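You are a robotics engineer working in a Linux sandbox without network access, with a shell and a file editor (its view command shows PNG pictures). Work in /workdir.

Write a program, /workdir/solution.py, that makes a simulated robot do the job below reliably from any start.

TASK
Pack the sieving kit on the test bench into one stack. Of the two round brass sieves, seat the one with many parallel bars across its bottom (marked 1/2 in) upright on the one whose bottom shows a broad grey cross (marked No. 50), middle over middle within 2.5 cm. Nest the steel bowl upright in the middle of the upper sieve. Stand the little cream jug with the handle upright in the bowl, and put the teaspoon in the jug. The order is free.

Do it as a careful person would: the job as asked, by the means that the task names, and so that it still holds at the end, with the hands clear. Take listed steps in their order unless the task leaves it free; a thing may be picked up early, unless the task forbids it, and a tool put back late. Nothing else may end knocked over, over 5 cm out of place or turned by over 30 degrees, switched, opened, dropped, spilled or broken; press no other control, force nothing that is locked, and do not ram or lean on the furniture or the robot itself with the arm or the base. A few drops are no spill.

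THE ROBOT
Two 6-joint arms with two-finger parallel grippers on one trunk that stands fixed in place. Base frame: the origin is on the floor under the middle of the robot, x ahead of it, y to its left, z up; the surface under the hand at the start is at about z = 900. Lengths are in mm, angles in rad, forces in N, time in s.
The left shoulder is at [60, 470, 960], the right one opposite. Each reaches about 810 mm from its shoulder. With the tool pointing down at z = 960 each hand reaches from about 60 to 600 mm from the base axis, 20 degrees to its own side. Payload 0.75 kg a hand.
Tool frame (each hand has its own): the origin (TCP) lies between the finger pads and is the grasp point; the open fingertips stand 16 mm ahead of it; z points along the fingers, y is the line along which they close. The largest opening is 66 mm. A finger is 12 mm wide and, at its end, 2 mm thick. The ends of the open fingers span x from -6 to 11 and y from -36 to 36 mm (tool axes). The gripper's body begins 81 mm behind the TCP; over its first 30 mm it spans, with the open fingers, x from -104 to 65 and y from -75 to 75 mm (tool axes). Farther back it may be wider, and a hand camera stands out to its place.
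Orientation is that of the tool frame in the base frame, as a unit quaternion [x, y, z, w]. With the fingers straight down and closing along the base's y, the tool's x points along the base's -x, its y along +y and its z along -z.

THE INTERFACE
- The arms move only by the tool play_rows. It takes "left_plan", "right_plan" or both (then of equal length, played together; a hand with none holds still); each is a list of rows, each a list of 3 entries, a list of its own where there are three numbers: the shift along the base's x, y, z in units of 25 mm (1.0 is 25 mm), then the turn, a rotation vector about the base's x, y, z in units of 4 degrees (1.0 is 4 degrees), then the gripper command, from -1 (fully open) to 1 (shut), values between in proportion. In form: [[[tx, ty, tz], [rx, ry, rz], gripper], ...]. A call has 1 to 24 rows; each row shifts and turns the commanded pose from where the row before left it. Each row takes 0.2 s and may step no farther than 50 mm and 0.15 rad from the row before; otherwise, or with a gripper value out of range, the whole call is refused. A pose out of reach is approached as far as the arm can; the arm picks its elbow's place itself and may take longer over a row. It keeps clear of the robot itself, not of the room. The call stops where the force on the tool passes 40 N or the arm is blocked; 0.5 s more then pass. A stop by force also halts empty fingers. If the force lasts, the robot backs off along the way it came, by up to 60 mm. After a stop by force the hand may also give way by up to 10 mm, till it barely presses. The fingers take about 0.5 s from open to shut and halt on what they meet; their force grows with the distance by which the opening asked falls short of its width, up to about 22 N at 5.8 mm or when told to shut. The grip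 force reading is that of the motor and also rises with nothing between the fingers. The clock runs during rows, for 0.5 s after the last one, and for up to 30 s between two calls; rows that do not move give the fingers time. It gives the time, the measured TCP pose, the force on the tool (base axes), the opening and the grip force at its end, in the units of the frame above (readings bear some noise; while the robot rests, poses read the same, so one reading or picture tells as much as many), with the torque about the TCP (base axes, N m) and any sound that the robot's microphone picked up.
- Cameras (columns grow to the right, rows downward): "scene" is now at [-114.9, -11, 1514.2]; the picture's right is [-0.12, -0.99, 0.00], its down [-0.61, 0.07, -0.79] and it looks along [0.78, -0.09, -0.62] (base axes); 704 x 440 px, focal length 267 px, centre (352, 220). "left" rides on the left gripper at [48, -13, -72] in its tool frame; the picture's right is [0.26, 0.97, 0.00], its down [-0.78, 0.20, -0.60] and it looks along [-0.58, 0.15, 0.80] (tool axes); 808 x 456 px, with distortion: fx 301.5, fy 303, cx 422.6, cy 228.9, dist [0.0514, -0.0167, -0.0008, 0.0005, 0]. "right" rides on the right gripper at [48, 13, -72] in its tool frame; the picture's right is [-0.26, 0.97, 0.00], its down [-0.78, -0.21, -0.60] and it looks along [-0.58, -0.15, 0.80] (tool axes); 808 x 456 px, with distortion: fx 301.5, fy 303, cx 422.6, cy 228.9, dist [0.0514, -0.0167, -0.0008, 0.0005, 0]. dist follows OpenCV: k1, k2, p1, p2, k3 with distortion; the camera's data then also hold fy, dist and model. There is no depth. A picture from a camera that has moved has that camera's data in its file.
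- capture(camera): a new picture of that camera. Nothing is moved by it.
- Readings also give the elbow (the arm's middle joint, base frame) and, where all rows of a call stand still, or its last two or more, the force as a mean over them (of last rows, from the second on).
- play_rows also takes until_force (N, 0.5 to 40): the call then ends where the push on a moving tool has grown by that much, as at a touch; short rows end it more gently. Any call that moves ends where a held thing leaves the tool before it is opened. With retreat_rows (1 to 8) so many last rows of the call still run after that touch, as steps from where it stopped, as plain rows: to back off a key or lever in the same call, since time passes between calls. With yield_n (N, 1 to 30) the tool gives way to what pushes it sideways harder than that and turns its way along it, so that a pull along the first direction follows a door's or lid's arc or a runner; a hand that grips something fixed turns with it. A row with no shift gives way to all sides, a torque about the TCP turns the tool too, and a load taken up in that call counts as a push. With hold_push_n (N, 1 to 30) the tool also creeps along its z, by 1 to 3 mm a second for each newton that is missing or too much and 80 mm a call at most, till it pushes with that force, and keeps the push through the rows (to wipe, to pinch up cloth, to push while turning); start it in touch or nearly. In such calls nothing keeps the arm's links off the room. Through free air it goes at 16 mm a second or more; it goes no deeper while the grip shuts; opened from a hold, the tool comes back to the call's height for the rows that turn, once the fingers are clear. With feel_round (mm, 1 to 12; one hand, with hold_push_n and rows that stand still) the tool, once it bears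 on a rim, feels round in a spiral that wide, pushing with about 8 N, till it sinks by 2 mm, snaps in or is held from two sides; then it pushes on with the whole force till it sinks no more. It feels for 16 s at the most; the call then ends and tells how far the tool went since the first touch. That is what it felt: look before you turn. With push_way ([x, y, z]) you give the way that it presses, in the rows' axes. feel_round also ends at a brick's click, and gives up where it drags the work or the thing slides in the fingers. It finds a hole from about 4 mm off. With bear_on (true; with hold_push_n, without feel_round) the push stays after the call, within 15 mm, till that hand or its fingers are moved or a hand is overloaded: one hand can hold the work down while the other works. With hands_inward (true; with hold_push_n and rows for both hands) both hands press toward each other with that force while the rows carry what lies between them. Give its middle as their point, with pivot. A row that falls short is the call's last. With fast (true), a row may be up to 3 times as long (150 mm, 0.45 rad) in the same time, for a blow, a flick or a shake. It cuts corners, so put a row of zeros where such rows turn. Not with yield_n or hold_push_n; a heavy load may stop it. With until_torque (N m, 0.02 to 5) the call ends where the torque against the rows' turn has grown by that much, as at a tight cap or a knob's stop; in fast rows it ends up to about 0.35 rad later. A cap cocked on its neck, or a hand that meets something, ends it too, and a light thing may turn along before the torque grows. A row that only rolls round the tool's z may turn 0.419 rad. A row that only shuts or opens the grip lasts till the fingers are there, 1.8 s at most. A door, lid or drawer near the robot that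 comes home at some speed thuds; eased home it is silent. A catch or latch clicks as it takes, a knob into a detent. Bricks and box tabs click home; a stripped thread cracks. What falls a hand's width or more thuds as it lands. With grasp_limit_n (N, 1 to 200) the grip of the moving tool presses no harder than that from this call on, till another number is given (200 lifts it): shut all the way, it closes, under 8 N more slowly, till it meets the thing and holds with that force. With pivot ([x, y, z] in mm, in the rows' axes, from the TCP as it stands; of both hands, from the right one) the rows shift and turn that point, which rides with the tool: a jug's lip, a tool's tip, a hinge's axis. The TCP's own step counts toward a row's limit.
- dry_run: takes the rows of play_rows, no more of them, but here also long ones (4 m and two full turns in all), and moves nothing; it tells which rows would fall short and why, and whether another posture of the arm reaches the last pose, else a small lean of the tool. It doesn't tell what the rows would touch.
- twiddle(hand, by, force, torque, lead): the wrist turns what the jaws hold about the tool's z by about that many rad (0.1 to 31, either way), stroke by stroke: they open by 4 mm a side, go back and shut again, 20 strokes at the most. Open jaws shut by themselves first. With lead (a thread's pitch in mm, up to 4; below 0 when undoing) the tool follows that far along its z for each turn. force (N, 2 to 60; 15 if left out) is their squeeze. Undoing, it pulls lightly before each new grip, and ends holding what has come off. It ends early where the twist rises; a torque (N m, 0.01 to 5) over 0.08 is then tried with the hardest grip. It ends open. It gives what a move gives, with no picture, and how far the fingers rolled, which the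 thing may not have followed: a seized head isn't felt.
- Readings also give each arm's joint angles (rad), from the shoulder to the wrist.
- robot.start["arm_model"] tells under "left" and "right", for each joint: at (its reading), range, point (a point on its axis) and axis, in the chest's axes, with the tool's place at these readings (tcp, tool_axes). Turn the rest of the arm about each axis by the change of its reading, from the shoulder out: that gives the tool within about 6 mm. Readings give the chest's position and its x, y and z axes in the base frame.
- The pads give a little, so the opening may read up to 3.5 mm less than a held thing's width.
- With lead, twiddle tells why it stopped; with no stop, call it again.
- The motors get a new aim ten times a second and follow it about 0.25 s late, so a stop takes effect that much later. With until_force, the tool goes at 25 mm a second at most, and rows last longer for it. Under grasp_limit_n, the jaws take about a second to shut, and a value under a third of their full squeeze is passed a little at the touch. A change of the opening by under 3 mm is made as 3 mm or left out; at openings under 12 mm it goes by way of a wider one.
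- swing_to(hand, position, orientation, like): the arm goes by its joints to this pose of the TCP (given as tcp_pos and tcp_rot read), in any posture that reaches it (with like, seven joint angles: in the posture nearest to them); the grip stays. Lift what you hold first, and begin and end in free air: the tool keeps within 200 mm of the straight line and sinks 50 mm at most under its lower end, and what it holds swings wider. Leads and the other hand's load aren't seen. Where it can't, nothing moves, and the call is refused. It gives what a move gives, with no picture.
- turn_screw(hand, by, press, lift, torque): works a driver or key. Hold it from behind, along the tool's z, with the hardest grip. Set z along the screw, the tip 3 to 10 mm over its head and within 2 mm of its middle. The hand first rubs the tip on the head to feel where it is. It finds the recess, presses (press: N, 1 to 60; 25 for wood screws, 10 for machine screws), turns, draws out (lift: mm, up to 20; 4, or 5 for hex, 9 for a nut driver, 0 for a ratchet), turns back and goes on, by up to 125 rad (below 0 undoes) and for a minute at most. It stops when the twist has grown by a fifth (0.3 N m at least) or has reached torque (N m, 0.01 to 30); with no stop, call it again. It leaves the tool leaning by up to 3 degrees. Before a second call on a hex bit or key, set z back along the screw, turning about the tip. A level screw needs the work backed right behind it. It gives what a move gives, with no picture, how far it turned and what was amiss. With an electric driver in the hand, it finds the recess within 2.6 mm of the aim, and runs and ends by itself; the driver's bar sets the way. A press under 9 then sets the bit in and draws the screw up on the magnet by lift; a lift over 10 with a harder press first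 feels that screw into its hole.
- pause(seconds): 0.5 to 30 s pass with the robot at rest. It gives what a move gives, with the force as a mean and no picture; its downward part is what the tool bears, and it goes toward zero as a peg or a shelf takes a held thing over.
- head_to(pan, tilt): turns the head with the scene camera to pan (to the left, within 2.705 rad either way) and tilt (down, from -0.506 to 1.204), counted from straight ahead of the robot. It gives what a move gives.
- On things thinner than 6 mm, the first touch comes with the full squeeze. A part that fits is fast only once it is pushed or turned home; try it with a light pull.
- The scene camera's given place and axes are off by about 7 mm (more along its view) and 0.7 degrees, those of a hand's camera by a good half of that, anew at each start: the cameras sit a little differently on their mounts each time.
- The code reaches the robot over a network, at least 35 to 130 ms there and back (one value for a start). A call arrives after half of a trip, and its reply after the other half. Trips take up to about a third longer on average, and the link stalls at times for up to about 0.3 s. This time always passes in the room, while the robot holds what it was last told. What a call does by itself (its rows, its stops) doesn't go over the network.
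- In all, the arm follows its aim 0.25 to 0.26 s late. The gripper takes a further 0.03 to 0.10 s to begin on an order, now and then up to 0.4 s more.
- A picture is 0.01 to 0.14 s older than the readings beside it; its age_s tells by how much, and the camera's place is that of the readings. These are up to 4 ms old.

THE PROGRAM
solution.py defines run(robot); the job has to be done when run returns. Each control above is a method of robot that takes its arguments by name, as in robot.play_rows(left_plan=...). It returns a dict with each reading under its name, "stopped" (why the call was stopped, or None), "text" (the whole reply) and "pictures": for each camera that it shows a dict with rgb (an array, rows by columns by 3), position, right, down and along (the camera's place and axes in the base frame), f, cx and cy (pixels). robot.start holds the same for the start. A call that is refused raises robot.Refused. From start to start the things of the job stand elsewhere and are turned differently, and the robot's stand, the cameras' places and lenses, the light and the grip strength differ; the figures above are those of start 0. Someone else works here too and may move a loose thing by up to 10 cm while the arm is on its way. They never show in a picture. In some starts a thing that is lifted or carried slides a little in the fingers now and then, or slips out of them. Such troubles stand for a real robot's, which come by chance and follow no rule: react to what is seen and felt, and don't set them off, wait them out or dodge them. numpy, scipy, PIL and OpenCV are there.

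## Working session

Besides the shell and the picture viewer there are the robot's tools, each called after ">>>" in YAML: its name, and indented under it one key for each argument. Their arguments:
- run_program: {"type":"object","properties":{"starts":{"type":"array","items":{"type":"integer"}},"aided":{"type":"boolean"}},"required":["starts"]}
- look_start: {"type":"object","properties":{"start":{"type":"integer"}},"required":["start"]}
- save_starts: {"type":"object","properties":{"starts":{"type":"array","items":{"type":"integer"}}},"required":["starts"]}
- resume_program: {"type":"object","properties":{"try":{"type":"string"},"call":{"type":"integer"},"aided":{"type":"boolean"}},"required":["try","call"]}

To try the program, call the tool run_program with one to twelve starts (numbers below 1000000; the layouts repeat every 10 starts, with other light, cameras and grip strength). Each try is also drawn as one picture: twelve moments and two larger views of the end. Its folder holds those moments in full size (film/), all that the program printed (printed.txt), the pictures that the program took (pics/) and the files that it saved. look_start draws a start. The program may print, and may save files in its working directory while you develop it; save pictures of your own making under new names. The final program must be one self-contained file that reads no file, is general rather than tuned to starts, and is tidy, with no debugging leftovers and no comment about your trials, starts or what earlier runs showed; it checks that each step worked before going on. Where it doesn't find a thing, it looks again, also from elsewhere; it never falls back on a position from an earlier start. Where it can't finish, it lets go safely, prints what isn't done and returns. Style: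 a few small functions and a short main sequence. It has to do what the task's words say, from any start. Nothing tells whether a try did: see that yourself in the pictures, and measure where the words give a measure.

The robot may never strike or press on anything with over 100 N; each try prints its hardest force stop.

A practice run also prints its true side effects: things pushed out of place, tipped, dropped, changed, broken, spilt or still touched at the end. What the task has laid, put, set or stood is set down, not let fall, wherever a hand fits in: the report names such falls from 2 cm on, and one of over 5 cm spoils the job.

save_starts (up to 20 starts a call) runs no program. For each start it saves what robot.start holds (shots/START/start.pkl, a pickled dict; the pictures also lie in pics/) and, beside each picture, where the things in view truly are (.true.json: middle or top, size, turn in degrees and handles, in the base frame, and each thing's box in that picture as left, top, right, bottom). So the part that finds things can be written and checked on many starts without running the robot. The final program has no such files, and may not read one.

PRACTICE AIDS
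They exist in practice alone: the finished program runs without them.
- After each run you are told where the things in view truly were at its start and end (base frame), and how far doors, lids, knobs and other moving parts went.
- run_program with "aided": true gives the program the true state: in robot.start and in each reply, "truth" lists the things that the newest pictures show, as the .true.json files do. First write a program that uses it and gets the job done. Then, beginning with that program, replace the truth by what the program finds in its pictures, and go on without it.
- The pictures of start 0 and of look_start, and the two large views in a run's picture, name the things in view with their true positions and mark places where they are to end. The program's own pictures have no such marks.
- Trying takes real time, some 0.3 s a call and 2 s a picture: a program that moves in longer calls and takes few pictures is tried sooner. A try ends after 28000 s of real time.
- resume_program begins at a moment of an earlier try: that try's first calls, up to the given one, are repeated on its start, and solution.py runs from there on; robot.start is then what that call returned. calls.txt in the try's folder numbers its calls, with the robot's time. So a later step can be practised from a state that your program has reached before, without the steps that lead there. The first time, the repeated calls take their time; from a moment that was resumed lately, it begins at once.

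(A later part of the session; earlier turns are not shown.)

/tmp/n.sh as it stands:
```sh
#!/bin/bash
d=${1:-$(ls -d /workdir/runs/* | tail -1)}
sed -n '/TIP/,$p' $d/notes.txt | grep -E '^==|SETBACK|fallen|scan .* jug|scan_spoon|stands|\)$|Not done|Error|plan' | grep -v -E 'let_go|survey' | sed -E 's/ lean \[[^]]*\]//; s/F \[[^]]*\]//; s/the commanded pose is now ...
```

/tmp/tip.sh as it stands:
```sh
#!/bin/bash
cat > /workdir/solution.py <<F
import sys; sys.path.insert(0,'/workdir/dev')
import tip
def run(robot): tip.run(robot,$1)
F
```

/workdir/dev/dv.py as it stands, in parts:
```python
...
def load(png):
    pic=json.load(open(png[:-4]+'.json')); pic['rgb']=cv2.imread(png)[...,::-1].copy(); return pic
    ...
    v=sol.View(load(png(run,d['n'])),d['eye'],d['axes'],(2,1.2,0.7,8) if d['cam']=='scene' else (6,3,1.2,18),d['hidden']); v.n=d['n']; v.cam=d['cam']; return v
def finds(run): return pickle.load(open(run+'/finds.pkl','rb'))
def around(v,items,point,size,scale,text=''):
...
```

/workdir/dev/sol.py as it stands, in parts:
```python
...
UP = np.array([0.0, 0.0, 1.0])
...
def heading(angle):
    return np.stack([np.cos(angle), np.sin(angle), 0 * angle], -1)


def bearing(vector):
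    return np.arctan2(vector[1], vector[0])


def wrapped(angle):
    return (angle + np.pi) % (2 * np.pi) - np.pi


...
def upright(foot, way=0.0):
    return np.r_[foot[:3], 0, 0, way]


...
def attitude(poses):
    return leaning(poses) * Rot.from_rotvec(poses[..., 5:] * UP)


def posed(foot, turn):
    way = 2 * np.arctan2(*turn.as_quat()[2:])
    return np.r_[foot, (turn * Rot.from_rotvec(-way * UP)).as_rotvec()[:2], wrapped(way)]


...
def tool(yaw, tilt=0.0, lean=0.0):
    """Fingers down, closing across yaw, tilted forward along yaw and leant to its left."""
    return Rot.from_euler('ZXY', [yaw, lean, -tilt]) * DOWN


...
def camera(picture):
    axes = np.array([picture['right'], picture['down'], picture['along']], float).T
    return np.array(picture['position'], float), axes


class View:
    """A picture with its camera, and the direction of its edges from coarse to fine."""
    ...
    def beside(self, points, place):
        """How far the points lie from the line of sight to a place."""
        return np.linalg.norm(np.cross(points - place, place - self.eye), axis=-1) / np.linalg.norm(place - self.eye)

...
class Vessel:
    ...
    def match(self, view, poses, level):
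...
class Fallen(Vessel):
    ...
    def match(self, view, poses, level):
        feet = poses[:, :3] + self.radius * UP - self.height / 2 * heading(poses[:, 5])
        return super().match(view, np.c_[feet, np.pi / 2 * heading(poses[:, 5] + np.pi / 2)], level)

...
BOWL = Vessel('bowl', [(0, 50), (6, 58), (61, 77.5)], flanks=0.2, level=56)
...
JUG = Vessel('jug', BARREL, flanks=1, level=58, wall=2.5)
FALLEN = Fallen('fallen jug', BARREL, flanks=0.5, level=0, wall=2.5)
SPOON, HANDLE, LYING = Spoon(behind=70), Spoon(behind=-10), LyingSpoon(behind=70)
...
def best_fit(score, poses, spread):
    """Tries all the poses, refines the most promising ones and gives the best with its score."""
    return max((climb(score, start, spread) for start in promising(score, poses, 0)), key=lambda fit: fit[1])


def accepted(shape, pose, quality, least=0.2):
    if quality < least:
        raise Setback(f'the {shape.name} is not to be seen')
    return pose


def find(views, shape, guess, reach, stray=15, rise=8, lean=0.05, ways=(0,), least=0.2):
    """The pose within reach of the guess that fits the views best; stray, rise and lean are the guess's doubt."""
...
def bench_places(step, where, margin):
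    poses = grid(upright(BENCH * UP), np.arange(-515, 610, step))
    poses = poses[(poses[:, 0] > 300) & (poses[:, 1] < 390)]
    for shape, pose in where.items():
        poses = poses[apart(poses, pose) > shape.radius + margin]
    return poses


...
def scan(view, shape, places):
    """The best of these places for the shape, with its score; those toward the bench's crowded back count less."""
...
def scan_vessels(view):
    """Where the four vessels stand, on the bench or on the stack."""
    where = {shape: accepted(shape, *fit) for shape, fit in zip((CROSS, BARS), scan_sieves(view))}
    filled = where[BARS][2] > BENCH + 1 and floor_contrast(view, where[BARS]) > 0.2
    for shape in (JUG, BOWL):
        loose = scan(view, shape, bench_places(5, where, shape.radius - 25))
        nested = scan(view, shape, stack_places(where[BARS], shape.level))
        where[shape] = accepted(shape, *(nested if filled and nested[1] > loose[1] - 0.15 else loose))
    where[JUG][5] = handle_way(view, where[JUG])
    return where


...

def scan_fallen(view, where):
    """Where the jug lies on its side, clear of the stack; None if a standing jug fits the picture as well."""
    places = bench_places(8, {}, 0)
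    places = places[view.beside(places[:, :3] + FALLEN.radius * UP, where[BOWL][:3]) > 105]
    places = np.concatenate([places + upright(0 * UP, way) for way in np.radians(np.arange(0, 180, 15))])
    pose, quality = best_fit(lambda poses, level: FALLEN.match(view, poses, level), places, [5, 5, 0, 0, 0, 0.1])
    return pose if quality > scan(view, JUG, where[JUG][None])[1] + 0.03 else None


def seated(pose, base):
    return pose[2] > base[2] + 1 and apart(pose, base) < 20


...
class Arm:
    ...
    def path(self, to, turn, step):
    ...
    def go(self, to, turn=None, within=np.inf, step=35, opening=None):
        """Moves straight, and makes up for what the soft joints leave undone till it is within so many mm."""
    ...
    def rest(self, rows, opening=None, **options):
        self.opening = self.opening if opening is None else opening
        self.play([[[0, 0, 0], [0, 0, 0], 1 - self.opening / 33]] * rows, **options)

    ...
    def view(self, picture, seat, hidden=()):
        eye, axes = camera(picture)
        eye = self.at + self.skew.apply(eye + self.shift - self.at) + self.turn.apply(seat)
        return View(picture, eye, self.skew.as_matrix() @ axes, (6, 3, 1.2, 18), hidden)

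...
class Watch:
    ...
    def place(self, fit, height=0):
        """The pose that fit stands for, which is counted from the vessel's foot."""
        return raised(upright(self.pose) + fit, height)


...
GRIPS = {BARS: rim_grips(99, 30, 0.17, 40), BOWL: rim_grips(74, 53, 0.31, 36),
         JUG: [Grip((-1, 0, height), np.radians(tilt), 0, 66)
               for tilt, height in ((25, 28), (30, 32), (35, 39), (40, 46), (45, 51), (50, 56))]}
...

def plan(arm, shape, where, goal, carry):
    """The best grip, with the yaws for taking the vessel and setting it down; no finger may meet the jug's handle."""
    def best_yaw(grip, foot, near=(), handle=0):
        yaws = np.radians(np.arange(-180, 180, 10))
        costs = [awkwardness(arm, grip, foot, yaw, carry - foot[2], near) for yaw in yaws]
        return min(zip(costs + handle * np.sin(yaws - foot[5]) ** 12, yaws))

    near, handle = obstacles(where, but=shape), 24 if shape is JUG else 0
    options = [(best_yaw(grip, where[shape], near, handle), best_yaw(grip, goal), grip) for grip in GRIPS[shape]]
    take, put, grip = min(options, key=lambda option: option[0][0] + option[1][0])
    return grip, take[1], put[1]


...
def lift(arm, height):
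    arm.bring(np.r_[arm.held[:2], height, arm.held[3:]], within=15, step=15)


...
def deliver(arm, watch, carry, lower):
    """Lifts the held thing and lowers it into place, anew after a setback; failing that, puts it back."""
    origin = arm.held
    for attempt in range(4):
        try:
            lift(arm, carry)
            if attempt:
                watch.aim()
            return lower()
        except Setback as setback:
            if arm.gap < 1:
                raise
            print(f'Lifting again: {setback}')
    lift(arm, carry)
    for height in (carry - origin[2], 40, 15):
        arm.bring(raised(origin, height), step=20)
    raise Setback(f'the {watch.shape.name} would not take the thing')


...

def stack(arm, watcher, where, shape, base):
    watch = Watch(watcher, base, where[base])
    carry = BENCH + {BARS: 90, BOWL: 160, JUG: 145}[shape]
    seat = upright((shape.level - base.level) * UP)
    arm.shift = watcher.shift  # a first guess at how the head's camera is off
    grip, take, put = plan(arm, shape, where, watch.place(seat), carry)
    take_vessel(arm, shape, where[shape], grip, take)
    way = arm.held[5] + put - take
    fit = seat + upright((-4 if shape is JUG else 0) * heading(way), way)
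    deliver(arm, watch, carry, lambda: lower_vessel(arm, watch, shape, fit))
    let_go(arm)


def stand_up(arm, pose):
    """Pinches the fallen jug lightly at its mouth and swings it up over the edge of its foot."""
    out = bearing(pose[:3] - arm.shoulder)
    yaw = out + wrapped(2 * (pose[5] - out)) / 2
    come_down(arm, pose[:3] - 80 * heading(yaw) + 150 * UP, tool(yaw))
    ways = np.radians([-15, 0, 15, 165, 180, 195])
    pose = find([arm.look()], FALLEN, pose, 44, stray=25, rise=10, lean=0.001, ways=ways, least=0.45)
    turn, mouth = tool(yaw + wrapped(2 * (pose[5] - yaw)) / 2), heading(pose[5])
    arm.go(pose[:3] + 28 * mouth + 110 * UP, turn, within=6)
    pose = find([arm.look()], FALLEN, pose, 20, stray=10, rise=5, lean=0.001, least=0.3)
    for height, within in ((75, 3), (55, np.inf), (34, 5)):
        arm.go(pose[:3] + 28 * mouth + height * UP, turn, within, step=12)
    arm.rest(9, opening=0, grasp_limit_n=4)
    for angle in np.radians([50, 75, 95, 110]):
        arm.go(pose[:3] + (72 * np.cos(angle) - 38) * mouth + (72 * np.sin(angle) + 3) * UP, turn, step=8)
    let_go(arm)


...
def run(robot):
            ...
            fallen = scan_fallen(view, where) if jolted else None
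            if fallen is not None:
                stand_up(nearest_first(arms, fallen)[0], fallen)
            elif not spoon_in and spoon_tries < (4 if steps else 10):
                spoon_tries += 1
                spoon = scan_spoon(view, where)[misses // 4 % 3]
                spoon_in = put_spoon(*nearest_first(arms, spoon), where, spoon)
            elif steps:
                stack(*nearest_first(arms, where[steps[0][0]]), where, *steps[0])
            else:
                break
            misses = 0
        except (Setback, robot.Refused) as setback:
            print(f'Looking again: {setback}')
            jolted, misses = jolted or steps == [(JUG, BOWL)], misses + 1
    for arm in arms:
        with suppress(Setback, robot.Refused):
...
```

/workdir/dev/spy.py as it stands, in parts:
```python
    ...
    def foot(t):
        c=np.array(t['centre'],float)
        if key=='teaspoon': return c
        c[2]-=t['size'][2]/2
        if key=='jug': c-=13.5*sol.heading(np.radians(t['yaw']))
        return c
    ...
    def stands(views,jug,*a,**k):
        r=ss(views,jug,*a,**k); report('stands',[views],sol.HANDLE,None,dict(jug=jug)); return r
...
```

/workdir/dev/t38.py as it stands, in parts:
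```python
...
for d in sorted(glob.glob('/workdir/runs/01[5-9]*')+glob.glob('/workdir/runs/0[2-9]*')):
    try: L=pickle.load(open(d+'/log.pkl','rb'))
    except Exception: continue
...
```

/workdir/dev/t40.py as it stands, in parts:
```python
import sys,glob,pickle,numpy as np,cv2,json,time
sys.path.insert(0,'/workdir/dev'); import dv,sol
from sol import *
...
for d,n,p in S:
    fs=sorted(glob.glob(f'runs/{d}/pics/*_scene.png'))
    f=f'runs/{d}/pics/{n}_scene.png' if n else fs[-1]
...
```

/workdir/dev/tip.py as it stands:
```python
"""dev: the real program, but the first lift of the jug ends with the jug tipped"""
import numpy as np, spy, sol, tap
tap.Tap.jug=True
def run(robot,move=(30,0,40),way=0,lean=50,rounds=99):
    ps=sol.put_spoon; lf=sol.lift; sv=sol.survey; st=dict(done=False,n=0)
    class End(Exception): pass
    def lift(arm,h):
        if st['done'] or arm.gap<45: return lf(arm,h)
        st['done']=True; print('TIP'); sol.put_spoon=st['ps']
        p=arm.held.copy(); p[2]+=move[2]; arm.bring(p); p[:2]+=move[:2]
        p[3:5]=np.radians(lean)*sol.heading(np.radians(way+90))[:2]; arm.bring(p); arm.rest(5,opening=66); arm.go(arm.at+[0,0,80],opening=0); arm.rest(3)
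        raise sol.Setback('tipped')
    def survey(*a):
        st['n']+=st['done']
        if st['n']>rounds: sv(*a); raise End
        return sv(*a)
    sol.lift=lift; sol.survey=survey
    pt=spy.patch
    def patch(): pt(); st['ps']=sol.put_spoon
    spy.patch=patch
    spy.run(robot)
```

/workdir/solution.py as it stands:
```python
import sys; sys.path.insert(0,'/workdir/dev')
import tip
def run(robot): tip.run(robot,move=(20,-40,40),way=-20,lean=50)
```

```bash
cd /workdir; cat > dev/t41.py <<'E'
import sys,glob,pickle,numpy as np,itertools,os
sys.path.insert(0,'/workdir/dev'); import dv,sol
from sol import *
def spoon_in(view,jug):
    poses = []
    for way, slope, roll in itertools.product(np.arange(0, 6.2, 0.15), (1.0,1.15, 1.3), np.arange(0, 6.2, 0.785)):
        turn = Rot.from_euler('ZYX', [way, slope, roll])
        poses.append(posed(jug[:3] + JUG.height * UP - 21 * heading(way) - turn.apply([-10, 0, 8]), turn))
    return best_fit(lambda trials, level: HANDLE.match(view, trials, level), np.array(poses), [3, 3, 1, 0.04, 0.04, 0.04])
out=[]
for d in sorted(glob.glob('runs/02[2-9]*')+glob.glob('runs/05*')):
    if not os.path.exists(d+'/finds.pkl'): continue
    F=pickle.load(open(d+'/finds.pkl','rb')); L=pickle.load(open(d+'/log.pkl','rb')); pics=sorted(glob.glob(d+'/pics/*_scene.png'))
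    caps=[i for i,l in enumerate(L) if l[0]=='capture' and l[1]['camera']=='scene']
    if len(pics)<len(caps): continue
    pics=pics[len(pics)-len(caps):]; seen=0
    for f in F[::-1]:
        if f['kind']!='scan' or f['shape']!='jug' or f['pose'][2]>940 or f['q']<0.6: continue
        n=f['views'][0]['n']; T=L[n][2].get('truth') or []
        S=[t for t in T if 'spoon' in t['name']]
        if not S or S[0]['centre'][2]<950: continue
        true=np.array(S[0]['centre'][:2])-f['truth'][0][:2]
        pic=dv.load(pics[caps.index(n)]); v=sol.View(pic,*sol.camera(pic),(2,1.2,.7,8))
        jug=find([v],JUG,upright(f['pose'],0),6,stray=3,rise=3,lean=0.001) if 0 else f['pose']
        p,q=spoon_in(v,jug); way=bearing(attitude(p).apply([-1,0,0]))
        out.append('%s %.2f t%d e%d'%(d[5:].replace('_start','/'),q,np.degrees(bearing(true)),np.degrees(wrapped(way-bearing(true))))); seen+=1
        if seen>=(1 if 'runs/02' in d else 5): break
print('; '.join(out))
E
python3 dev/t41.py
```

```text
022/42 0.79 t45 e106; 024/44 0.86 t35 e-34; 024/48 0.85 t34 e-22; 025/50 0.78 t31 e-32; 025/51 0.87 t32 e-5; 025/52 0.73 t52 e130; 025/53 0.81 t26 e-23; 025/54 0.92 t52 e-50; 025/58 0.80 t40 e-33; 026/58 0.82 t40 e-31; 027/58 0.77 t40 e-29; 028/42 0.72 t45 e9; 029/55 0.75 t36 e-26; 029/57 0.85 t69 e-28; 029/58 0.94 t30 e-3; 029/59 0.81 t25 e4; 029/60 0.79 t40 e72; 029/62 0.75 t39 e43; 050/202 0.73 t33 e99; 050/202 0.73 t33 e98; 051/202 0.70 t-68 e-79; 051/202 0.70 t-90 e-92; 051/202 0.74 t-121 e-55; 051/202 0.66 t-122 e-57; 051/202 0.71 t-125 e-58
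```

```bash
cd /workdir; grep -H "plan ((-1" runs/02[2-9]*/notes.txt | sed -E 's/runs\/([0-9]+)_start([0-9]+).*plan \(\(-1, 0, ([0-9]+)\), array\(\[ *([0-9]+).*/\3\/\4 \2/' | sort | awk '{a[$1]=a[$1]" "$2} END{for(k in a) print k":"a[k]}'; cat dev/mock.py | head -40
```

```text
51/45: 59
39/35: 60
56/50: 57
32/30: 62
28/25: 55 58
import sys; sys.path.insert(0,'/workdir/dev')
import sol, pickle, json, numpy as np
from scipy.spatial.transform import Rotation as Rot
class Mock:
    class Refused(Exception): pass
    def __init__(s,n): s.start=pickle.load(open('/workdir/shots/%d/start.pkl'%n,'rb')); s.r={k:v for k,v in s.start.items() if k!='pictures'}; s.calls=0; s.worst=0; s.where=[]
    def head_to(s,**k): return s.r
    def capture(s,camera): return dict(pictures=s.start['pictures'])
    def play_rows(s,**k):
        s.calls+=1; s.r['stopped']=None
        if 'hold_push_n' in k:
            h='left' if 'left_plan' in k else 'right'; s.r[h+'_tcp_pos']=np.array(s.r[h+'_tcp_pos'])-[0,0,14]
        for h in('left','right'):
            assert len(k.get(h+'_plan',[]))<=24
            for t,w,g in k.get(h+'_plan',[]):
                assert np.linalg.norm(t)<=2 and np.radians(np.linalg.norm(w)*4)<=0.15,(t,w)
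                s.r[h+'_tcp_pos']=np.array(s.r[h+'_tcp_pos'])+25*np.array(t); R=Rot.from_rotvec(np.radians(w)*4)*Rot.from_quat(s.r[h+'_tcp_rot']); s.r[h+'_tcp_rot']=R.as_quat(); s.r[h+'_finger_gap']=max((1-g)*33,s.width)
                sh=np.array([60,470 if h=='left' else -470,960]); W=s.r[h+'_tcp_pos']-R.apply([0,0,200])-sh; d=np.linalg.norm(W)
                el=np.arctan2(W[2],np.hypot(*W[:2]))-np.arccos(np.clip((d*d+306**2-301**2)/(2*d*306),-1,1)); fore=np.r_[np.cos(el)*W[:2]/np.hypot(*W[:2]),np.sin(el)]
                pitch=np.degrees(np.arccos(fore@R.apply([0,0,1])))
                if (d>592 or pitch>122) and not any(w[1]==s.calls for w in s.where): s.where.append((h[0],s.calls,tuple(s.r[h+'_tcp_pos'].round().astype(int).tolist()),round(d),round(pitch)))
            if h+'_plan' in k and V: print(s.calls,h,s.r[h+'_tcp_pos'].round(),round(d),round(pitch),np.degrees((R*sol.DOWN.inv()).as_euler('ZXY')).round())
        return s.r
    width=5
V='-v' in sys.argv
sol.find=lambda view,shape,guess,*a,**k: guess.copy()
sol.Arm.calibrate=lambda *a:None
pl=sol.plan
def plan(arm,shape,*a):
    r=pl(arm,shape,*a); print(' ',shape.name,r[0].offset,np.degrees([r[0].tilt,r[1],r[2]]).round(),end=' |'); Mock.width=60 if shape is sol.JUG else 5; return r
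sol.plan=plan
def truth_where(n,stage):
    T=json.load(open('/workdir/shots/%d/pics/000_scene.true.json'%n)); T=T['things'] if isinstance(T,dict) else T
    return T
L={0:[(447,255),(450,13),(445,-297),(412,-200,0),(410,-115,0)],1:[(427,249),(430,30),(400,-377),(381,-224,3),(410,-115,0)],2:[(480,210),(442,-18),(438,-396),(394,-242,98),(460,-165,0)],3:[(451,265),(401,28),(445,-297),(412,-200,0),(427,-114,-2)],4:[(530,260),(496,23),(545,-297),(512,-200,0),(469,-138,180)],5:[(427,200),(423,-19),(388,-403),(412,-250,0),(445,-174,171)],6:[(430,210),(421,-28),(399,-454),(412,-250,0),(438,-176,1)],7:[(455,266),(484,40),(452,-395),(465,-216,4),(460,-115,0)],8:[(422,214),(395,-25),(389,-426),(412,-250,0),(410,-165,0)],9:[(515,219),(492,-19),(458,-425),(462,-250,0),(460,-165,0)]}
st=sol.stack
def stack(arm,watcher,where,shape,base):
    st(arm,watcher,where,shape,base); W[shape]=np.r_[W[sol.CROSS][:2],900+shape.level,0,0,0]
sol.stack=stack
sol.spoon_stands=lambda *a: True
```

```bash
cd /workdir; python3 - <<'E'
s=open('dev/sol.py').read()
a=s.index('def scan_fallen'); b=s.index('def seated')
s=s[:a]+'''def scan_fallen(view, where):
    """Where the jug lies on its side, clear of the stack; None if it stands."""
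    standing, places = scan(view, JUG, where[JUG][None])[1], bench_places(8, {}, 0)
    if standing > 0.62 or seated(where[JUG], where[BOWL]):
        return None
    places = places[view.beside(places[:, :3] + FALLEN.radius * UP, where[BOWL][:3]) > 105]
    places = np.concatenate([places + upright(0 * UP, way) for way in np.radians(np.arange(0, 360, 15))])
    pose, quality = best_fit(lambda poses, level: FALLEN.match(view, poses, level), places, [5, 5, 0, 0, 0, 0.1])
    return pose if quality > standing else None


'''+s[b:]
s=s.replace("nested if filled and nested[1] > loose[1] - 0.15 else loose","nested if filled and nested[1] > max(loose[1] - 0.15, 0.37) else loose")
s=s.replace("def plan(arm, shape, where, goal, carry):","def plan(arm, shape, grips, where, goal, carry):")
s=s.replace("grip) for grip in GRIPS[shape]]","grip) for grip in grips]")
s=s.replace("def stack(arm, watcher, where, shape, base):","def stack(arm, watcher, where, shape, base, jolted):")
s=s.replace("    grip, take, put = plan(arm, shape, where, watch.place(seat), carry)\n","""    grips = GRIPS[JUG][-1:] if jolted and shape is JUG else GRIPS[shape]  # the last clears a spoon leaning any way
    grip, take, put = plan(arm, shape, grips, where, watch.place(seat), carry)
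""")
s=s.replace("where, *steps[0])","where, *steps[0], jolted)")
open('dev/sol.py','w').write(s)
E
python3 dev/t40.py | cut -c1-130;  /tmp/tip.sh "move=(20,-40,40),way=-20,lean=50"
```

```text
030_start201 217 (400, -194) | fallen True [ 389. -183.] 14.0 0.80 upright [ 379. -171.  900.] 0.40
030_start201 229 (400, -194) | fallen True [ 391. -181.] 15.0 0.82 upright [ 383. -167.  900.] 0.38
030_start202 167 (394, -231) | fallen True [ 402. -223.] 76.0 0.79 upright [ 373. -223.  900.] 0.44
030_start202 179 (394, -231) | fallen True [ 397. -222.] -100.0 0.81 upright [ 371. -223.  900.] 0.43
036_start202 172 (526, -314) | fallen True [ 510. -301.] -91.0 0.44 upright [ 582. -300.  900.] 0.36
040_start202 172 (427, -332) | fallen True [ 424. -316.] -31.0 0.67 upright [ 416. -312.  900.] 0.58
044_start202 386 (489, -296) | fallen True [ 498. -288.] 74.0 0.61 upright [ 455. -278.  900.] 0.33
045_start202 180 (456, -321) | fallen True [ 455. -313.] 61.0 0.74 upright [ 429. -307.  900.] 0.37
039_start202 201 (374, -264) | fallen True [ 378. -255.] 76.0 0.60 upright [ 349. -228.  900.] 0.29
026_start58 401 (428, -349) | fallen True [ 409. -362.] -77.0 0.80 upright [ 383. -358.  900.] 0.34
048_start202 196 (383, -450) | fallen True [ 384. -439.] -104.0 0.83 upright [ 357. -430.  900.] 0.46
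046_start202 193 None | fallen False [ 384. -439.] -104.0 0.83 upright [ 388. -250.  900.] 0.70
047_start201 245 None | fallen False [ 384. -439.] -104.0 0.83 upright [ 348. -242.  900.] 0.78
030_start202 126 None | fallen False [ 384. -439.] -104.0 0.83 upright [ 388. -243.  900.] 0.67
030_start201 175 None | fallen False [ 384. -439.] -104.0 0.83 upright [ 362. -223.  900.] 0.68
```

>>> resume_program:
  try: "030_start202"
  call: 124
  aided: true

```text
start 202: the program ran to its end; ended at 512 s after 223 calls; force stops 1, the hardest at 40 N; side effects: creamer jug tipped; picture: runs/052_start202/film.png
truly, at the start (base frame, mm): test sieve middle [480.0, 210.0, 926.0], turned 0.0 degrees; test sieve middle [442.0, -18.0, 926.0], turned -85.0 degrees; weighing bowl middle [438.0, -396.0, 930.0], turned 172.0 degrees; creamer jug middle [394.0, -242.0, 937.0], turned 98.0 degrees; teaspoon middle [460.0, -165.0, 907.0], turned 0.0 degrees; pan of damp stone middle [460.0, 440.0, 952.0], turned -87.0 degrees; pan of damp stone middle [460.0, 440.0, 917.0], turned -90.0 degrees; tin of asphalt binder middle [460.0, 610.0, 927.0], turned 0.0 degrees; asphalt core middle [460.0, 720.0, 931.0], turned 0.0 degrees; sample cup middle [610.0, 440.0, 955.0], turned 0.0 degrees; sample oven power switch middle [556.0, 665.0, 957.0], turned to -12.0 degrees (shut -12.0, open 12.0); sample oven door middle [545.0, 773.0, 1137.0], turned to 0.0 degrees (shut 0.0, open 110.0); gauge plunger middle [705.0, -100.0, 1093.0], slid to -0.0 (shut 0.0, open 75.0)
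truly, at the end (base frame, mm): test sieve middle [399.0, -226.0, 926.0], turned -28.0 degrees; test sieve middle [442.0, -18.0, 926.0], turned -85.0 degrees; weighing bowl middle [407.0, -242.0, 934.0], turned -167.0 degrees; creamer jug middle [400.0, -243.0, 933.0], turned 148.0 degrees; teaspoon middle [418.0, -217.0, 946.0], turned -116.0 degrees; pan of damp stone middle [460.0, 440.0, 952.0], turned -87.0 degrees; pan of damp stone middle [460.0, 440.0, 917.0], turned -90.0 degrees; tin of asphalt binder middle [460.0, 610.0, 927.0], turned 0.0 degrees; asphalt core middle [460.0, 720.0, 931.0], turned 0.0 degrees; sample oven power switch middle [556.0, 665.0, 957.0], turned to -12.0 degrees (shut -12.0, open 12.0); sample cup middle [610.0, 440.0, 955.0], turned 0.0 degrees; sample oven door middle [545.0, 773.0, 1137.0], turned to 0.0 degrees (shut 0.0, open 110.0); bench balance tare key middle [599.0, -455.0, 938.0], slid to -0.0 (shut 0.0, open 3.0)
truly, parts that move: sample oven power switch turns from -12 (shut) to 12 (open) degrees: -12 at the start, -12 to -12 on the way, -12 at the end; sample oven door turns from 0 (shut) to 110 (open) degrees: 0 at the start, 0 to 0 on the way, 0 at the end; gauge plunger slides from 0 (shut) to 75 (open) mm: -0 at the start, -0 to -0 on the way, -0 at the end; bench balance tare key slides from 0 (shut) to 3 (open) mm: -0 at the start, -0 to -0 on the way, -0 at the end; hot plate dial turns from 0 (shut) to 140 (open) degrees: 0 at the start, 0 to 0 on the way, 0 at the end; bags drawer slides from 0 (shut) to 368 (open) mm: 0 at the start, 0 to 0 on the way, 0 at the end
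['#23 tipped', '#30 the jug is not to be seen', '#37 the jug is not to be seen', '#44 the jug is not to be seen', '#48  after the stop); the commanded pose is now the measured one', '#62 the fallen jug is not to be seen', '#70 the fallen jug is not to be seen', '#78 the fallen jug is not to be seen', '#86 the fallen jug is not to be seen', '#94 the fallen jug is not to be seen', '#102 the fallen jug is not to be seen', '#110 the fallen jug is not to be seen', '#118 the fallen jug is not to be seen', '#126 the fallen jug is not to be seen', '#134 the fallen jug is not to be seen', '#142 the fallen jug is not to be seen', '#179 the fallen jug is not to be seen', '#187 the fallen jug is not to be seen', '#195 the fallen jug is not to be seen', '#203 the fallen jug is not to be seen', '#211 the fallen jug is not to be seen', '#219 the fallen jug is not to be seen']
```

```bash
/tmp/n.sh | grep -v -E '^ #.*gap 6[01].*\[4.., -?.{1,3}, 10..\], [0-9]\)'
```

```text
 #19 r d [ 0 0 40] at [ 388 -261 950] gap 61.2 ([391, -242, 957], 3) ([412, -242, 986], 64)
 #20 r d [ 48 -46 10] at [ 438 -305 974] gap 61.2 ([446, -288, 984], 48) ([482, -311, 983], 25)
 #22 r d [ 0 0 80] at [ 445 -305 1038] gap 59.2 ([418, -286, 1021], 48) ([465, -286, 1023], 35)
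 #23 r d [0 0 0] at [ 445 -305 1038] gap 59.2 ([418, -286, 1022], 48) ([465, -286, 1024], 35)
!! SETBACK ('tipped',)
 #24 r d [ 0 0 26] at [ 446 -305 1064] gap 59.2 ([419, -286, 1047], 48) ([465, -286, 1050], 35)
 #28 r d [-10 277 11] at [ 431 -29 1088] gap 58.8 ([421, -27, 1051], 54) ([446, 2, 1060], 31)
!! SETBACK ('the jug is not to be seen',)
 #31 r d [ 0 0 -12] at [ 433 -26 1075] gap 58.8 ([424, -25, 1038], 54) ([448, 4, 1047], 31)
 #35 r d [ 5 11 0] at [ 436 -17 1076] gap 58.8 ([425, -15, 1039], 53) ([450, 14, 1048], 31)
!! SETBACK ('the jug is not to be seen',)
 #38 r d [0 0 0] at [ 436 -17 1076] gap 58.8 ([426, -14, 1039], 53) ([451, 14, 1048], 31)
 #42 r d [2 2 0] at [ 438 -14 1076] gap 58.8 ([427, -11, 1039], 53) ([453, 17, 1048], 31)
!! SETBACK ('the jug is not to be seen',)
 #45 r d [0 0 0] at [ 438 -14 1076] gap 58.8 ([428, -11, 1038], 53) ([453, 17, 1048], 31)
 #46 r d [ -45 -246 0] at [ 398 -257 1072] gap 58.5 ([391, -254, 1036], 45) ([406, -221, 1050], 40)
 #47 r d [ -5 -2 -101] at [ 393 -251 1012] gap 59.8 ([390, -245, 981], 39) ([402, -219, 1004], 51)
 #48 r d [ 0 -8 -66] at [ 394 -254 983] gap 61.9 the force on the tool passed its limit at 40 N (the readings ([389, -252, 963], 61) ([403, -217, 968]
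!! SETBACK ('stopped in row 4 (right hand): the force on the tool passed its limit at 40 N (the readings are from after the stop); 
 #50 r PUSH 3.3s [0 0 0] at [ 395 -251 964] gap 61.9 ([392, -250, 944], 59) ([407, -215, 950], 27)
 #51 r PUSH 3.4s [0 0 0] at [ 395 -250 964] gap 61.9 ([393, -250, 943], 58) ([407, -214, 950], 27)
 scan ['s58'] jug q0.28 [ 437 -496 900] ERR [ 26 -246 4] true [ 411 -250 896] tilt 86 yaw 148.0
== stand_up ['left']
!! SETBACK ('the fallen jug is not to be seen',)
 find ['l62'] fallen jug q0.44 [417 25 922] d[ 8 -10 22] ERR [ 6 275 26] true [ 411 -250 896] tilt 86 yaw 148.0
Looking again: the fallen jug is not to be seen
 scan ['s66'] jug q0.27 [597 360 900] ERR [186 610 4] true [ 411 -250 896] tilt 86 yaw 148.0
== stand_up ['left']
!! SETBACK ('the fallen jug is not to be seen',)
 find ['l70'] fallen jug q0.42 [416 24 922] d[ 11 -14 22] ERR [ 5 274 26] true [ 411 -250 896] tilt 86 yaw 148.0
Looking again: the fallen jug is not to be seen
 scan ['s74'] jug q0.25 [ 436 -490 900] ERR [ 25 -240 4] true [ 411 -250 896] tilt 86 yaw 148.0
== stand_up ['left']
!! SETBACK ('the fallen jug is not to be seen',)
 find ['l78'] fallen jug q0.43 [418 26 923] d[ 11 -10 23] ERR [ 7 277 28] true [ 411 -250 896] tilt 86 yaw 148.0
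Looking again: the fallen jug is not to be seen
 scan ['s82'] jug q0.29 [ 436 -496 900] ERR [ 25 -246 4] true [ 411 -250 896] tilt 86 yaw 148.0
== stand_up ['left']
!! SETBACK ('the fallen jug is not to be seen',)
 find ['l86'] fallen jug q0.42 [417 27 924] d[ 8 -8 24] ERR [ 6 277 29] true [ 411 -250 896] tilt 86 yaw 148.0
Looking again: the fallen jug is not to be seen
 scan ['s90'] jug q0.27 [ 588 -432 900] ERR [ 177 -182 4] true [ 411 -250 896] tilt 86 yaw 148.0
== stand_up ['left']
!! SETBACK ('the fallen jug is not to be seen',)
 find ['l94'] fallen jug q0.42 [416 24 923] d[ 9 -14 23] ERR [ 4 274 27] true [ 411 -250 896] tilt 86 yaw 148.0
Looking again: the fallen jug is not to be seen
 scan ['s98'] jug q0.25 [ 436 -491 900] ERR [ 25 -241 4] true [ 411 -250 896] tilt 86 yaw 148.0
== stand_up ['left']
!! SETBACK ('the fallen jug is not to be seen',)
 find ['l102'] fallen jug q0.43 [419 26 922] d[ 11 -11 22] ERR [ 7 276 27] true [ 411 -250 896] tilt 86 yaw 148.0
Looking again: the fallen jug is not to be seen
 scan ['s106'] jug q0.32 [ 436 -496 900] ERR [ 25 -246 4] true [ 411 -250 896] tilt 86 yaw 148.0
== stand_up ['left']
!! SETBACK ('the fallen jug is not to be seen',)
 find ['l110'] fallen jug q0.44 [418 26 923] d[ 9 -10 23] ERR [ 7 276 28] true [ 411 -250 896] tilt 86 yaw 148.0
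Looking again: the fallen jug is not to be seen
 scan ['s114'] jug q0.27 [ 574 -518 900] ERR [ 163 -268 4] true [ 411 -250 896] tilt 86 yaw 148.0
== stand_up ['left']
!! SETBACK ('the fallen jug is not to be seen',)
 find ['l118'] fallen jug q0.44 [417 25 923] d[ 12 -12 23] ERR [ 6 275 27] true [ 411 -250 896] tilt 86 yaw 148.0
Looking again: the fallen jug is not to be seen
 scan ['s122'] jug q0.24 [ 436 -490 900] ERR [ 25 -240 4] true [ 411 -250 896] tilt 86 yaw 148.0
== stand_up ['left']
!! SETBACK ('the fallen jug is not to be seen',)
 find ['l126'] fallen jug q0.44 [419 27 924] d[ 11 -10 24] ERR [ 7 277 29] true [ 411 -250 896] tilt 86 yaw 148.0
Looking again: the fallen jug is not to be seen
 scan ['s130'] jug q0.28 [ 436 -496 900] ERR [ 25 -246 4] true [ 411 -250 896] tilt 86 yaw 148.0
== stand_up ['left']
!! SETBACK ('the fallen jug is not to be seen',)
 find ['l134'] fallen jug q0.43 [417 26 923] d[ 6 -10 23] ERR [ 5 276 28] true [ 411 -250 896] tilt 86 yaw 148.0
Looking again: the fallen jug is not to be seen
 scan ['s138'] jug q0.27 [ 588 -433 900] ERR [ 177 -183 4] true [ 411 -250 896] tilt 86 yaw 148.0
== stand_up ['left']
!! SETBACK ('the fallen jug is not to be seen',)
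 find ['l142'] fallen jug q0.43 [419 26 922] d[ 14 -12 22] ERR [ 7 276 27] true [ 411 -250 896] tilt 86 yaw 148.0
Looking again: the fallen jug is not to be seen
 scan ['s146'] jug q0.25 [ 437 -491 900] ERR [ 26 -241 4] true [ 411 -250 896] tilt 86 yaw 148.0
== stand_up ['left']
 find ['l150'] fallen jug q0.45 [418 26 923] d[ 10 -11 23] ERR [ 6 276 28] true [ 411 -250 896] tilt 86 yaw 148.0
 find ['l155'] fallen jug q0.35 [410 23 931] d[-7 -3 8] ERR [ -1 273 35] true [ 411 -250 896] tilt 86 yaw 148.0
 #165 l d [0 0 0] at [ 412 34 1003] gap 0.7 ([400, -243, 933], 86) ([418, -217, 946], 32)
 #166 l d [ -1 -19 -14] at [ 412 32 1003] gap 0.7 ([400, -243, 933], 86) ([418, -217, 946], 32)
 #167 l d [-5 11 0] at [406 40 989] gap 0.7 ([400, -243, 933], 86) ([418, -217, 946], 32)
 #168 l d [-5 27 17] at [ 402 66 1005] gap 0.7 ([400, -243, 933], 86) ([418, -217, 946], 32)
 #169 l d [-4 19 -4] at [ 398 86 1002] gap 0.7 ([400, -243, 933], 86) ([418, -217, 946], 32)
 scan ['s175'] jug q0.26 [ 436 -490 900] ERR [ 25 -240 4] true [ 411 -250 896] tilt 86 yaw 148.0
== stand_up ['left']
!! SETBACK ('the fallen jug is not to be seen',)
 find ['l179'] fallen jug q0.44 [417 26 924] d[ 10 -11 24] ERR [ 6 276 28] true [ 411 -250 896] tilt 86 yaw 148.0
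Looking again: the fallen jug is not to be seen
 scan ['s183'] jug q0.30 [ 436 -496 900] ERR [ 25 -246 4] true [ 411 -250 896] tilt 86 yaw 148.0
== stand_up ['left']
!! SETBACK ('the fallen jug is not to be seen',)
 find ['l187'] fallen jug q0.44 [417 25 922] d[ 8 -10 22] ERR [ 6 275 27] true [ 411 -250 896] tilt 86 yaw 148.0
Looking again: the fallen jug is not to be seen
 scan ['s191'] jug q0.27 [597 359 900] ERR [186 609 4] true [ 411 -250 896] tilt 86 yaw 148.0
== stand_up ['left']
!! SETBACK ('the fallen jug is not to be seen',)
 find ['l195'] fallen jug q0.43 [416 25 922] d[ 11 -13 22] ERR [ 5 275 27] true [ 411 -250 896] tilt 86 yaw 148.0
Looking again: the fallen jug is not to be seen
 scan ['s199'] jug q0.31 [ 573 -519 900] ERR [ 162 -269 4] true [ 411 -250 896] tilt 86 yaw 148.0
== stand_up ['left']
!! SETBACK ('the fallen jug is not to be seen',)
 find ['l203'] fallen jug q0.44 [419 26 923] d[ 11 -10 23] ERR [ 8 276 28] true [ 411 -250 896] tilt 86 yaw 148.0
Looking again: the fallen jug is not to be seen
 scan ['s207'] jug q0.28 [ 435 -496 900] ERR [ 24 -246 4] true [ 411 -250 896] tilt 86 yaw 148.0
== stand_up ['left']
!! SETBACK ('the fallen jug is not to be seen',)
 find ['l211'] fallen jug q0.44 [418 26 923] d[ 10 -10 23] ERR [ 7 276 28] true [ 411 -250 896] tilt 86 yaw 148.0
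Looking again: the fallen jug is not to be seen
 scan ['s215'] jug q0.27 [597 360 900] ERR [186 610 4] true [ 411 -250 896] tilt 86 yaw 148.0
== stand_up ['left']
!! SETBACK ('the fallen jug is not to be seen',)
 find ['l219'] fallen jug q0.43 [418 26 924] d[ 12 -11 24] ERR [ 6 276 28] true [ 411 -250 896] tilt 86 yaw 148.0
Looking again: the fallen jug is not to be seen
Not done: the 1/2 in sieve has not been seen in the No. 50 sieve
Not done: the bowl has not been seen in the 1/2 in sieve
Not done: the jug has not been seen in the bowl
Not done: the teaspoon has not been seen in the jug
```

```bash
cd /workdir; python3 - <<'E'
s=open('dev/sol.py').read()
s=s.replace("    return pose if quality > standing else None","    return pose if quality > max(standing, 0.55) else None")
s=s.replace("ways=ways, least=0.45)","ways=ways, least=0.5)")
s=s.replace("""    lift(arm, carry)
    for height in (carry - origin[2], 40, 15):""","""    lift(arm, carry + 40)
    for height in (carry + 40 - origin[2], 40, 15):""")
open('dev/sol.py','w').write(s)
s=open('dev/tip.py').read()
s=s.replace("arm.go(arm.at+[0,0,80],opening=0); arm.rest(3)","arm.go(arm.at+[0,0,100]); arm.rest(3,opening=0)")
open('dev/tip.py','w').write(s)
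E
cat > /tmp/n.sh <<'E'
#!/bin/bash
d=${1:-$(ls -d /workdir/runs/* | tail -1)}
sed -n '/TIP/,$p' $d/notes.txt | sed -n '/tipped/,$p' | awk '/^==/{st=$2} /^ #/{if(st!="stand_up")next} {print}' | grep -E '^==|SETBACK|fallen|scan .* jug|scan_spoon|stands|\)$|Not done|Error|plan|find.*teasp' | grep -v -E 'let_go|survey|Looking' | sed -E 's/ lean \[[^]]*\]//; s/F \[[^]]*\]//; s/the commanded pose is now.{0,20}//; s/ +/ /g; s/stopped in row . .right hand.: //' | cut -c1-130 | head -${2:-45}
E
/tmp/tip.sh "move=(20,-40,40),way=-20,lean=55"
```

```text
(no output)
```

>>> resume_program:
  try: "030_start202"
  call: 124
  aided: true

```text
start 202: the program ran to its end; ended at 604 s after 276 calls; force stops 0; side effects: teaspoon on the floor; creamer jug broken; creamer jug was dropped, not set down; creamer jug was let fall 6095 cm into its place; picture: runs/053_start202/film.png
truly, at the start (base frame, mm): test sieve middle [480.0, 210.0, 926.0], turned 0.0 degrees; test sieve middle [442.0, -18.0, 926.0], turned -85.0 degrees; weighing bowl middle [438.0, -396.0, 930.0], turned 172.0 degrees; creamer jug middle [394.0, -242.0, 937.0], turned 98.0 degrees; teaspoon middle [460.0, -165.0, 907.0], turned 0.0 degrees; pan of damp stone middle [460.0, 440.0, 952.0], turned -87.0 degrees; pan of damp stone middle [460.0, 440.0, 917.0], turned -90.0 degrees; tin of asphalt binder middle [460.0, 610.0, 927.0], turned 0.0 degrees; asphalt core middle [460.0, 720.0, 931.0], turned 0.0 degrees; sample cup middle [610.0, 440.0, 955.0], turned 0.0 degrees; sample oven power switch middle [556.0, 665.0, 957.0], turned to -12.0 degrees (shut -12.0, open 12.0); sample oven door middle [545.0, 773.0, 1137.0], turned to 0.0 degrees (shut 0.0, open 110.0); gauge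 plunger middle [705.0, -100.0, 1093.0], slid to -0.0 (shut 0.0, open 75.0)
truly, at the end (base frame, mm): test sieve middle [442.0, -22.0, 978.0], turned -28.0 degrees; test sieve middle [442.0, -18.0, 926.0], turned -85.0 degrees; weighing bowl middle [441.0, -16.0, 986.0], turned -147.0 degrees; creamer jug middle [74234.0, 7732.0, -60017.0], turned 52.0 degrees; teaspoon middle [350.0, -298.0, 7.0], turned -41.0 degrees; pan of damp stone middle [460.0, 440.0, 952.0], turned -87.0 degrees; pan of damp stone middle [460.0, 440.0, 917.0], turned -90.0 degrees; sample cup middle [610.0, 440.0, 955.0], turned 0.0 degrees; bench balance tare key middle [599.0, -455.0, 938.0], slid to -0.0 (shut 0.0, open 3.0)
truly, parts that move: sample oven power switch turns from -12 (shut) to 12 (open) degrees: -12 at the start, -12 to -12 on the way, -12 at the end; sample oven door turns from 0 (shut) to 110 (open) degrees: 0 at the start, 0 to 0 on the way, 0 at the end; gauge plunger slides from 0 (shut) to 75 (open) mm: -0 at the start, -0 to -0 on the way, -0 at the end; bench balance tare key slides from 0 (shut) to 3 (open) mm: -0 at the start, -0 to -0 on the way, -0 at the end; hot plate dial turns from 0 (shut) to 140 (open) degrees: 0 at the start, 0 to 0 on the way, 0 at the end; bags drawer slides from 0 (shut) to 368 (open) mm: 0 at the start, 0 to 0 on the way, 0 at the end
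['#23 tipped', '#30 the jug is not to be seen', '#37 the jug is not to be seen', '#44 the jug is not to be seen', '#48 the bowl would not take the thing', '#85 the jug has been moved', '#96 the jug has been moved', '#107 the jug has been moved', '#118 the jug has been moved', '#130 the jug is not to be seen', '#142 the jug is not to be seen', '#154 the jug is not to be seen', '#166 the jug is not to be seen', '#178 the jug is not to be seen', '#190 the jug is not to be seen', '#201 the jug is not to be seen', '#213 the jug is not to be seen', '#225 the jug is not to be seen', '#236 the jug is not to be seen', '#248 the jug is not to be seen', '#260 the jug is not to be seen', '#271 the jug is not to be seen']
```

```bash
/tmp/n.sh
```

```text
!! SETBACK ('tipped',)
!! SETBACK ('the jug is not to be seen',)
!! SETBACK ('the jug is not to be seen',)
!! SETBACK ('the jug is not to be seen',)
!! SETBACK ('the bowl would not take the thing',)
 scan ['s57'] jug q0.41 [ 386 -209 900] ERR [-22 32 12] true [ 408 -241 888] tilt 86 yaw 141.0
== stand_up ['right']
 find ['r60'] fallen jug q0.68 [ 416 -252 905] d[ 13 -24 5] ERR [ 8 -11 17] true [ 408 -241 888] tilt 86 yaw 141.0
 find ['r63'] fallen jug q0.46 [ 409 -245 905] d[-7 7 0] ERR [ 1 -4 18] true [ 408 -241 888] tilt 86 yaw 141.0
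 #68 r d [0 0 0] at [ 426 -223 942] gap 61.5 ([399, -234, 925], 86) ([426, -207, 909], 7)
 #69 r d [-11 -16 22] at [ 415 -238 947] gap 61.5 ([389, -248, 929], 78) ([418, -219, 919], 8)
 #70 r d [-18 -22 31] at [ 398 -259 979] gap 60.9 ([380, -259, 950], 28) ([405, -238, 973], 56)
 #71 r d [-18 -20 1] at [ 379 -280 983] gap 60.9 ([360, -279, 954], 28) ([386, -258, 976], 56)
 #72 r d [-11 -13 -7] at [ 367 -293 978] gap 60.9 ([349, -293, 949], 28) ([374, -272, 972], 57)
 scan ['s79'] jug q0.36 [546 -9 900] ERR [-73680 -7730 60954] true [ 74226 7721 -60054] tilt 121 yaw 52.0
== stack ['right', 'left', 'jug', 'bowl']
 plan ((-1, 0, 56), array([50., 50., 50.]))
!! SETBACK ('the jug has been moved',)
 scan ['s90'] jug q0.40 [548 -6 900] ERR [-73678 -7727 60954] true [ 74226 7721 -60054] tilt 121 yaw 52.0
== stack ['right', 'left', 'jug', 'bowl']
 plan ((-1, 0, 56), array([50., 40., 50.]))
!! SETBACK ('the jug has been moved',)
 scan ['s101'] jug q0.34 [544 -11 900] ERR [-73682 -7732 60954] true [ 74226 7721 -60054] tilt 121 yaw 52.0
== stack ['right', 'left', 'jug', 'bowl']
 plan ((-1, 0, 56), array([50., 50., 50.]))
!! SETBACK ('the jug has been moved',)
 scan ['s112'] jug q0.34 [541 -10 900] ERR [-73685 -7731 60954] true [ 74226 7721 -60054] tilt 121 yaw 52.0
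== stack ['right', 'left', 'jug', 'bowl']
 plan ((-1, 0, 56), array([50., 50., 50.]))
!! SETBACK ('the jug has been moved',)
 scan ['s123'] jug q0.38 [549 -7 900] ERR [-73677 -7728 60954] true [ 74226 7721 -60054] tilt 121 yaw 52.0
== stack ['right', 'left', 'jug', 'bowl']
 plan ((-1, 0, 56), array([50., 30., 50.]))
!! SETBACK ('the jug is not to be seen',)
 scan ['s135'] jug q0.35 [544 -13 900] ERR [-73682 -7734 60954] true [ 74226 7721 -60054] tilt 121 yaw 52.0
== stack ['right', 'left', 'jug', 'bowl']
 plan ((-1, 0, 56), array([50., 50., 50.]))
!! SETBACK ('the jug is not to be seen',)
 scan ['s147'] jug q0.36 [545 -9 900] ERR [-73681 -7730 60954] true [ 74226 7721 -60054] tilt 121 yaw 52.0
== stack ['right', 'left', 'jug', 'bowl']
 plan ((-1, 0, 56), array([50., 40., 50.]))
!! SETBACK ('the jug is not to be seen',)
 scan ['s159'] jug q0.39 [548 -7 900] ERR [-73678 -7728 60954] true [ 74226 7721 -60054] tilt 121 yaw 52.0
== stack ['right', 'left', 'jug', 'bowl']
 plan ((-1, 0, 56), array([50., 40., 50.]))
```

```bash
cd /workdir; python3 - <<'E'
s=open('dev/sol.py').read()
s=s.replace("    return pose if quality > max(standing, 0.55) else None","    return accepted(FALLEN, pose, quality, 0.55) if quality > standing else None")
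s=s.replace("""    for angle in np.radians([50, 75, 95, 110]):
        arm.go(pose[:3] + (72 * np.cos(angle) - 38) * mouth + (72 * np.sin(angle) + 3) * UP, turn, step=8)
""","""    for ahead, height in ((15, 60), (-5, 80), (-12, 72)):
        arm.go(pose[:3] + ahead * mouth + height * UP, turn, step=8)
""")
s=s.replace("and swings it up over the edge of its foot.","and raises that, so that it swings upright where it lay.")
open('dev/sol.py','w').write(s)
s=open('dev/tip.py').read()
s=s.replace("arm.go(arm.at+[0,0,100]); arm.rest(3,opening=0)","arm.go(arm.at+[0,0,60],sol.tool(np.radians(way))); arm.go(arm.at+[0,0,60]); arm.rest(3,opening=0)")
open('dev/tip.py','w').write(s)
E
/tmp/tip.sh "move=(30,-60,30),way=10,lean=55"
```

```text
(no output)
```

>>> resume_program:
  try: "030_start202"
  call: 124
  aided: true

```text
start 202: the program ran to its end; ended at 323 s after 110 calls; force stops 0; side effects: none; picture: runs/054_start202/film.png
truly, at the start (base frame, mm): test sieve middle [480.0, 210.0, 926.0], turned 0.0 degrees; test sieve middle [442.0, -18.0, 926.0], turned -85.0 degrees; weighing bowl middle [438.0, -396.0, 930.0], turned 172.0 degrees; creamer jug middle [394.0, -242.0, 937.0], turned 98.0 degrees; teaspoon middle [460.0, -165.0, 907.0], turned 0.0 degrees; pan of damp stone middle [460.0, 440.0, 952.0], turned -87.0 degrees; pan of damp stone middle [460.0, 440.0, 917.0], turned -90.0 degrees; tin of asphalt binder middle [460.0, 610.0, 927.0], turned 0.0 degrees; asphalt core middle [460.0, 720.0, 931.0], turned 0.0 degrees; sample cup middle [610.0, 440.0, 955.0], turned 0.0 degrees; sample oven power switch middle [556.0, 665.0, 957.0], turned to -12.0 degrees (shut -12.0, open 12.0); sample oven door middle [545.0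, 773.0, 1137.0], turned to 0.0 degrees (shut 0.0, open 110.0); gauge plunger middle [705.0, -100.0, 1093.0], slid to -0.0 (shut 0.0, open 75.0)
truly, at the end (base frame, mm): test sieve middle [442.0, -22.0, 978.0], turned -28.0 degrees; test sieve middle [442.0, -18.0, 926.0], turned -85.0 degrees; weighing bowl middle [441.0, -19.0, 986.0], turned -145.0 degrees; creamer jug middle [445.0, -12.0, 997.0], turned 86.0 degrees; teaspoon middle [430.0, -27.0, 1022.0], turned 10.0 degrees; pan of damp stone middle [460.0, 440.0, 952.0], turned -87.0 degrees; pan of damp stone middle [460.0, 440.0, 917.0], turned -90.0 degrees; tin of asphalt binder middle [460.0, 610.0, 927.0], turned 0.0 degrees; asphalt core middle [460.0, 720.0, 931.0], turned 0.0 degrees; sample oven power switch middle [556.0, 665.0, 957.0], turned to -12.0 degrees (shut -12.0, open 12.0); sample cup middle [610.0, 440.0, 955.0], turned 0.0 degrees; sample oven door middle [545.0, 773.0, 1137.0], turned to 0.0 degrees (shut 0.0, open 110.0); bench balance tare key middle [599.0, -455.0, 938.0], slid to -0.0 (shut 0.0, open 3.0)
truly, parts that move: sample oven power switch turns from -12 (shut) to 12 (open) degrees: -12 at the start, -12 to -12 on the way, -12 at the end; sample oven door turns from 0 (shut) to 110 (open) degrees: 0 at the start, 0 to 0 on the way, 0 at the end; gauge plunger slides from 0 (shut) to 75 (open) mm: -0 at the start, -0 to -0 on the way, -0 at the end; bench balance tare key slides from 0 (shut) to 3 (open) mm: -0 at the start, -0 to -0 on the way, -0 at the end; hot plate dial turns from 0 (shut) to 140 (open) degrees: 0 at the start, 0 to 0 on the way, 0 at the end; bags drawer slides from 0 (shut) to 368 (open) mm: 0 at the start, 0 to 0 on the way, 0 at the end
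['#24 tipped', '#68 ng left the tool; the commanded pose is now the measured one']
```

```bash
/tmp/n.sh
```

```text
!! SETBACK ('tipped',)
 scan ['s31'] jug q0.38 [ 448 -240 900] ERR [-29 32 12] true [ 477 -272 888] tilt 86 yaw 130.0
== stand_up ['right']
 find ['r34'] fallen jug q0.65 [ 491 -278 897] d[ 20 -19 -3] ERR [14 -6 9] true [ 477 -272 888] tilt 86 yaw 130.0
 find ['r37'] fallen jug q0.43 [ 476 -273 903] d[-15 6 6] ERR [ 0 0 16] true [ 477 -272 888] tilt 86 yaw 130.0
 #44 r d [0 0 0] at [ 497 -254 935] gap 59.5 ([469, -262, 925], 86) ([506, -238, 909], 2)
 #45 r d [-9 -9 28] at [ 489 -262 942] gap 59.5 ([462, -270, 930], 79) ([501, -244, 919], 4)
 #46 r d [-17 -14 42] at [ 475 -275 987] gap 59.5 ([448, -282, 974], 76) ([487, -256, 965], 7)
 #47 r d [ -8 -5 -11] at [ 466 -280 977] gap 59.5 ([439, -288, 965], 76) ([478, -261, 955], 6)
 scan ['s54'] jug q0.40 [ 436 -256 900] ERR [-23 35 12] true [ 459 -291 888] tilt 86 yaw 132.0
== stand_up ['right']
 find ['r57'] fallen jug q0.66 [ 471 -299 899] d[ 19 -22 -1] ERR [11 -8 12] true [ 459 -291 888] tilt 86 yaw 132.0
 find ['r60'] fallen jug q0.44 [ 458 -293 905] d[-13 6 6] ERR [-1 -2 17] true [ 459 -291 888] tilt 86 yaw 132.0
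 #66 r d [0 0 0] at [ 476 -274 942] gap 61.9 ([450, -281, 925], 86) ([485, -256, 909], 5)
 #67 r d [-7 -9 23] at [ 468 -282 945] gap 61.9 ([442, -289, 928], 82) ([478, -263, 913], 1)
 #68 r d [-15 -14 40] at [ 458 -295 992] gap 41.1 the held thing left the tool; 937], 0) ([447, -283, 972], 83)
!! SETBACK ('the held thing left the tool; 
 scan ['s74'] jug q0.72 [ 435 -289 900] ERR [-6 11 0] true [ 441 -300 900] tilt 0 yaw 88.0
== stack ['right', 'left', 'jug', 'bowl']
 plan ((-1, 0, 56), array([50., 50., 50.]))
 scan ['s108'] jug q0.64 [436 -18 958] ERR [-8 7 -2] true [444 -25 960] tilt 0 yaw 86.0
```

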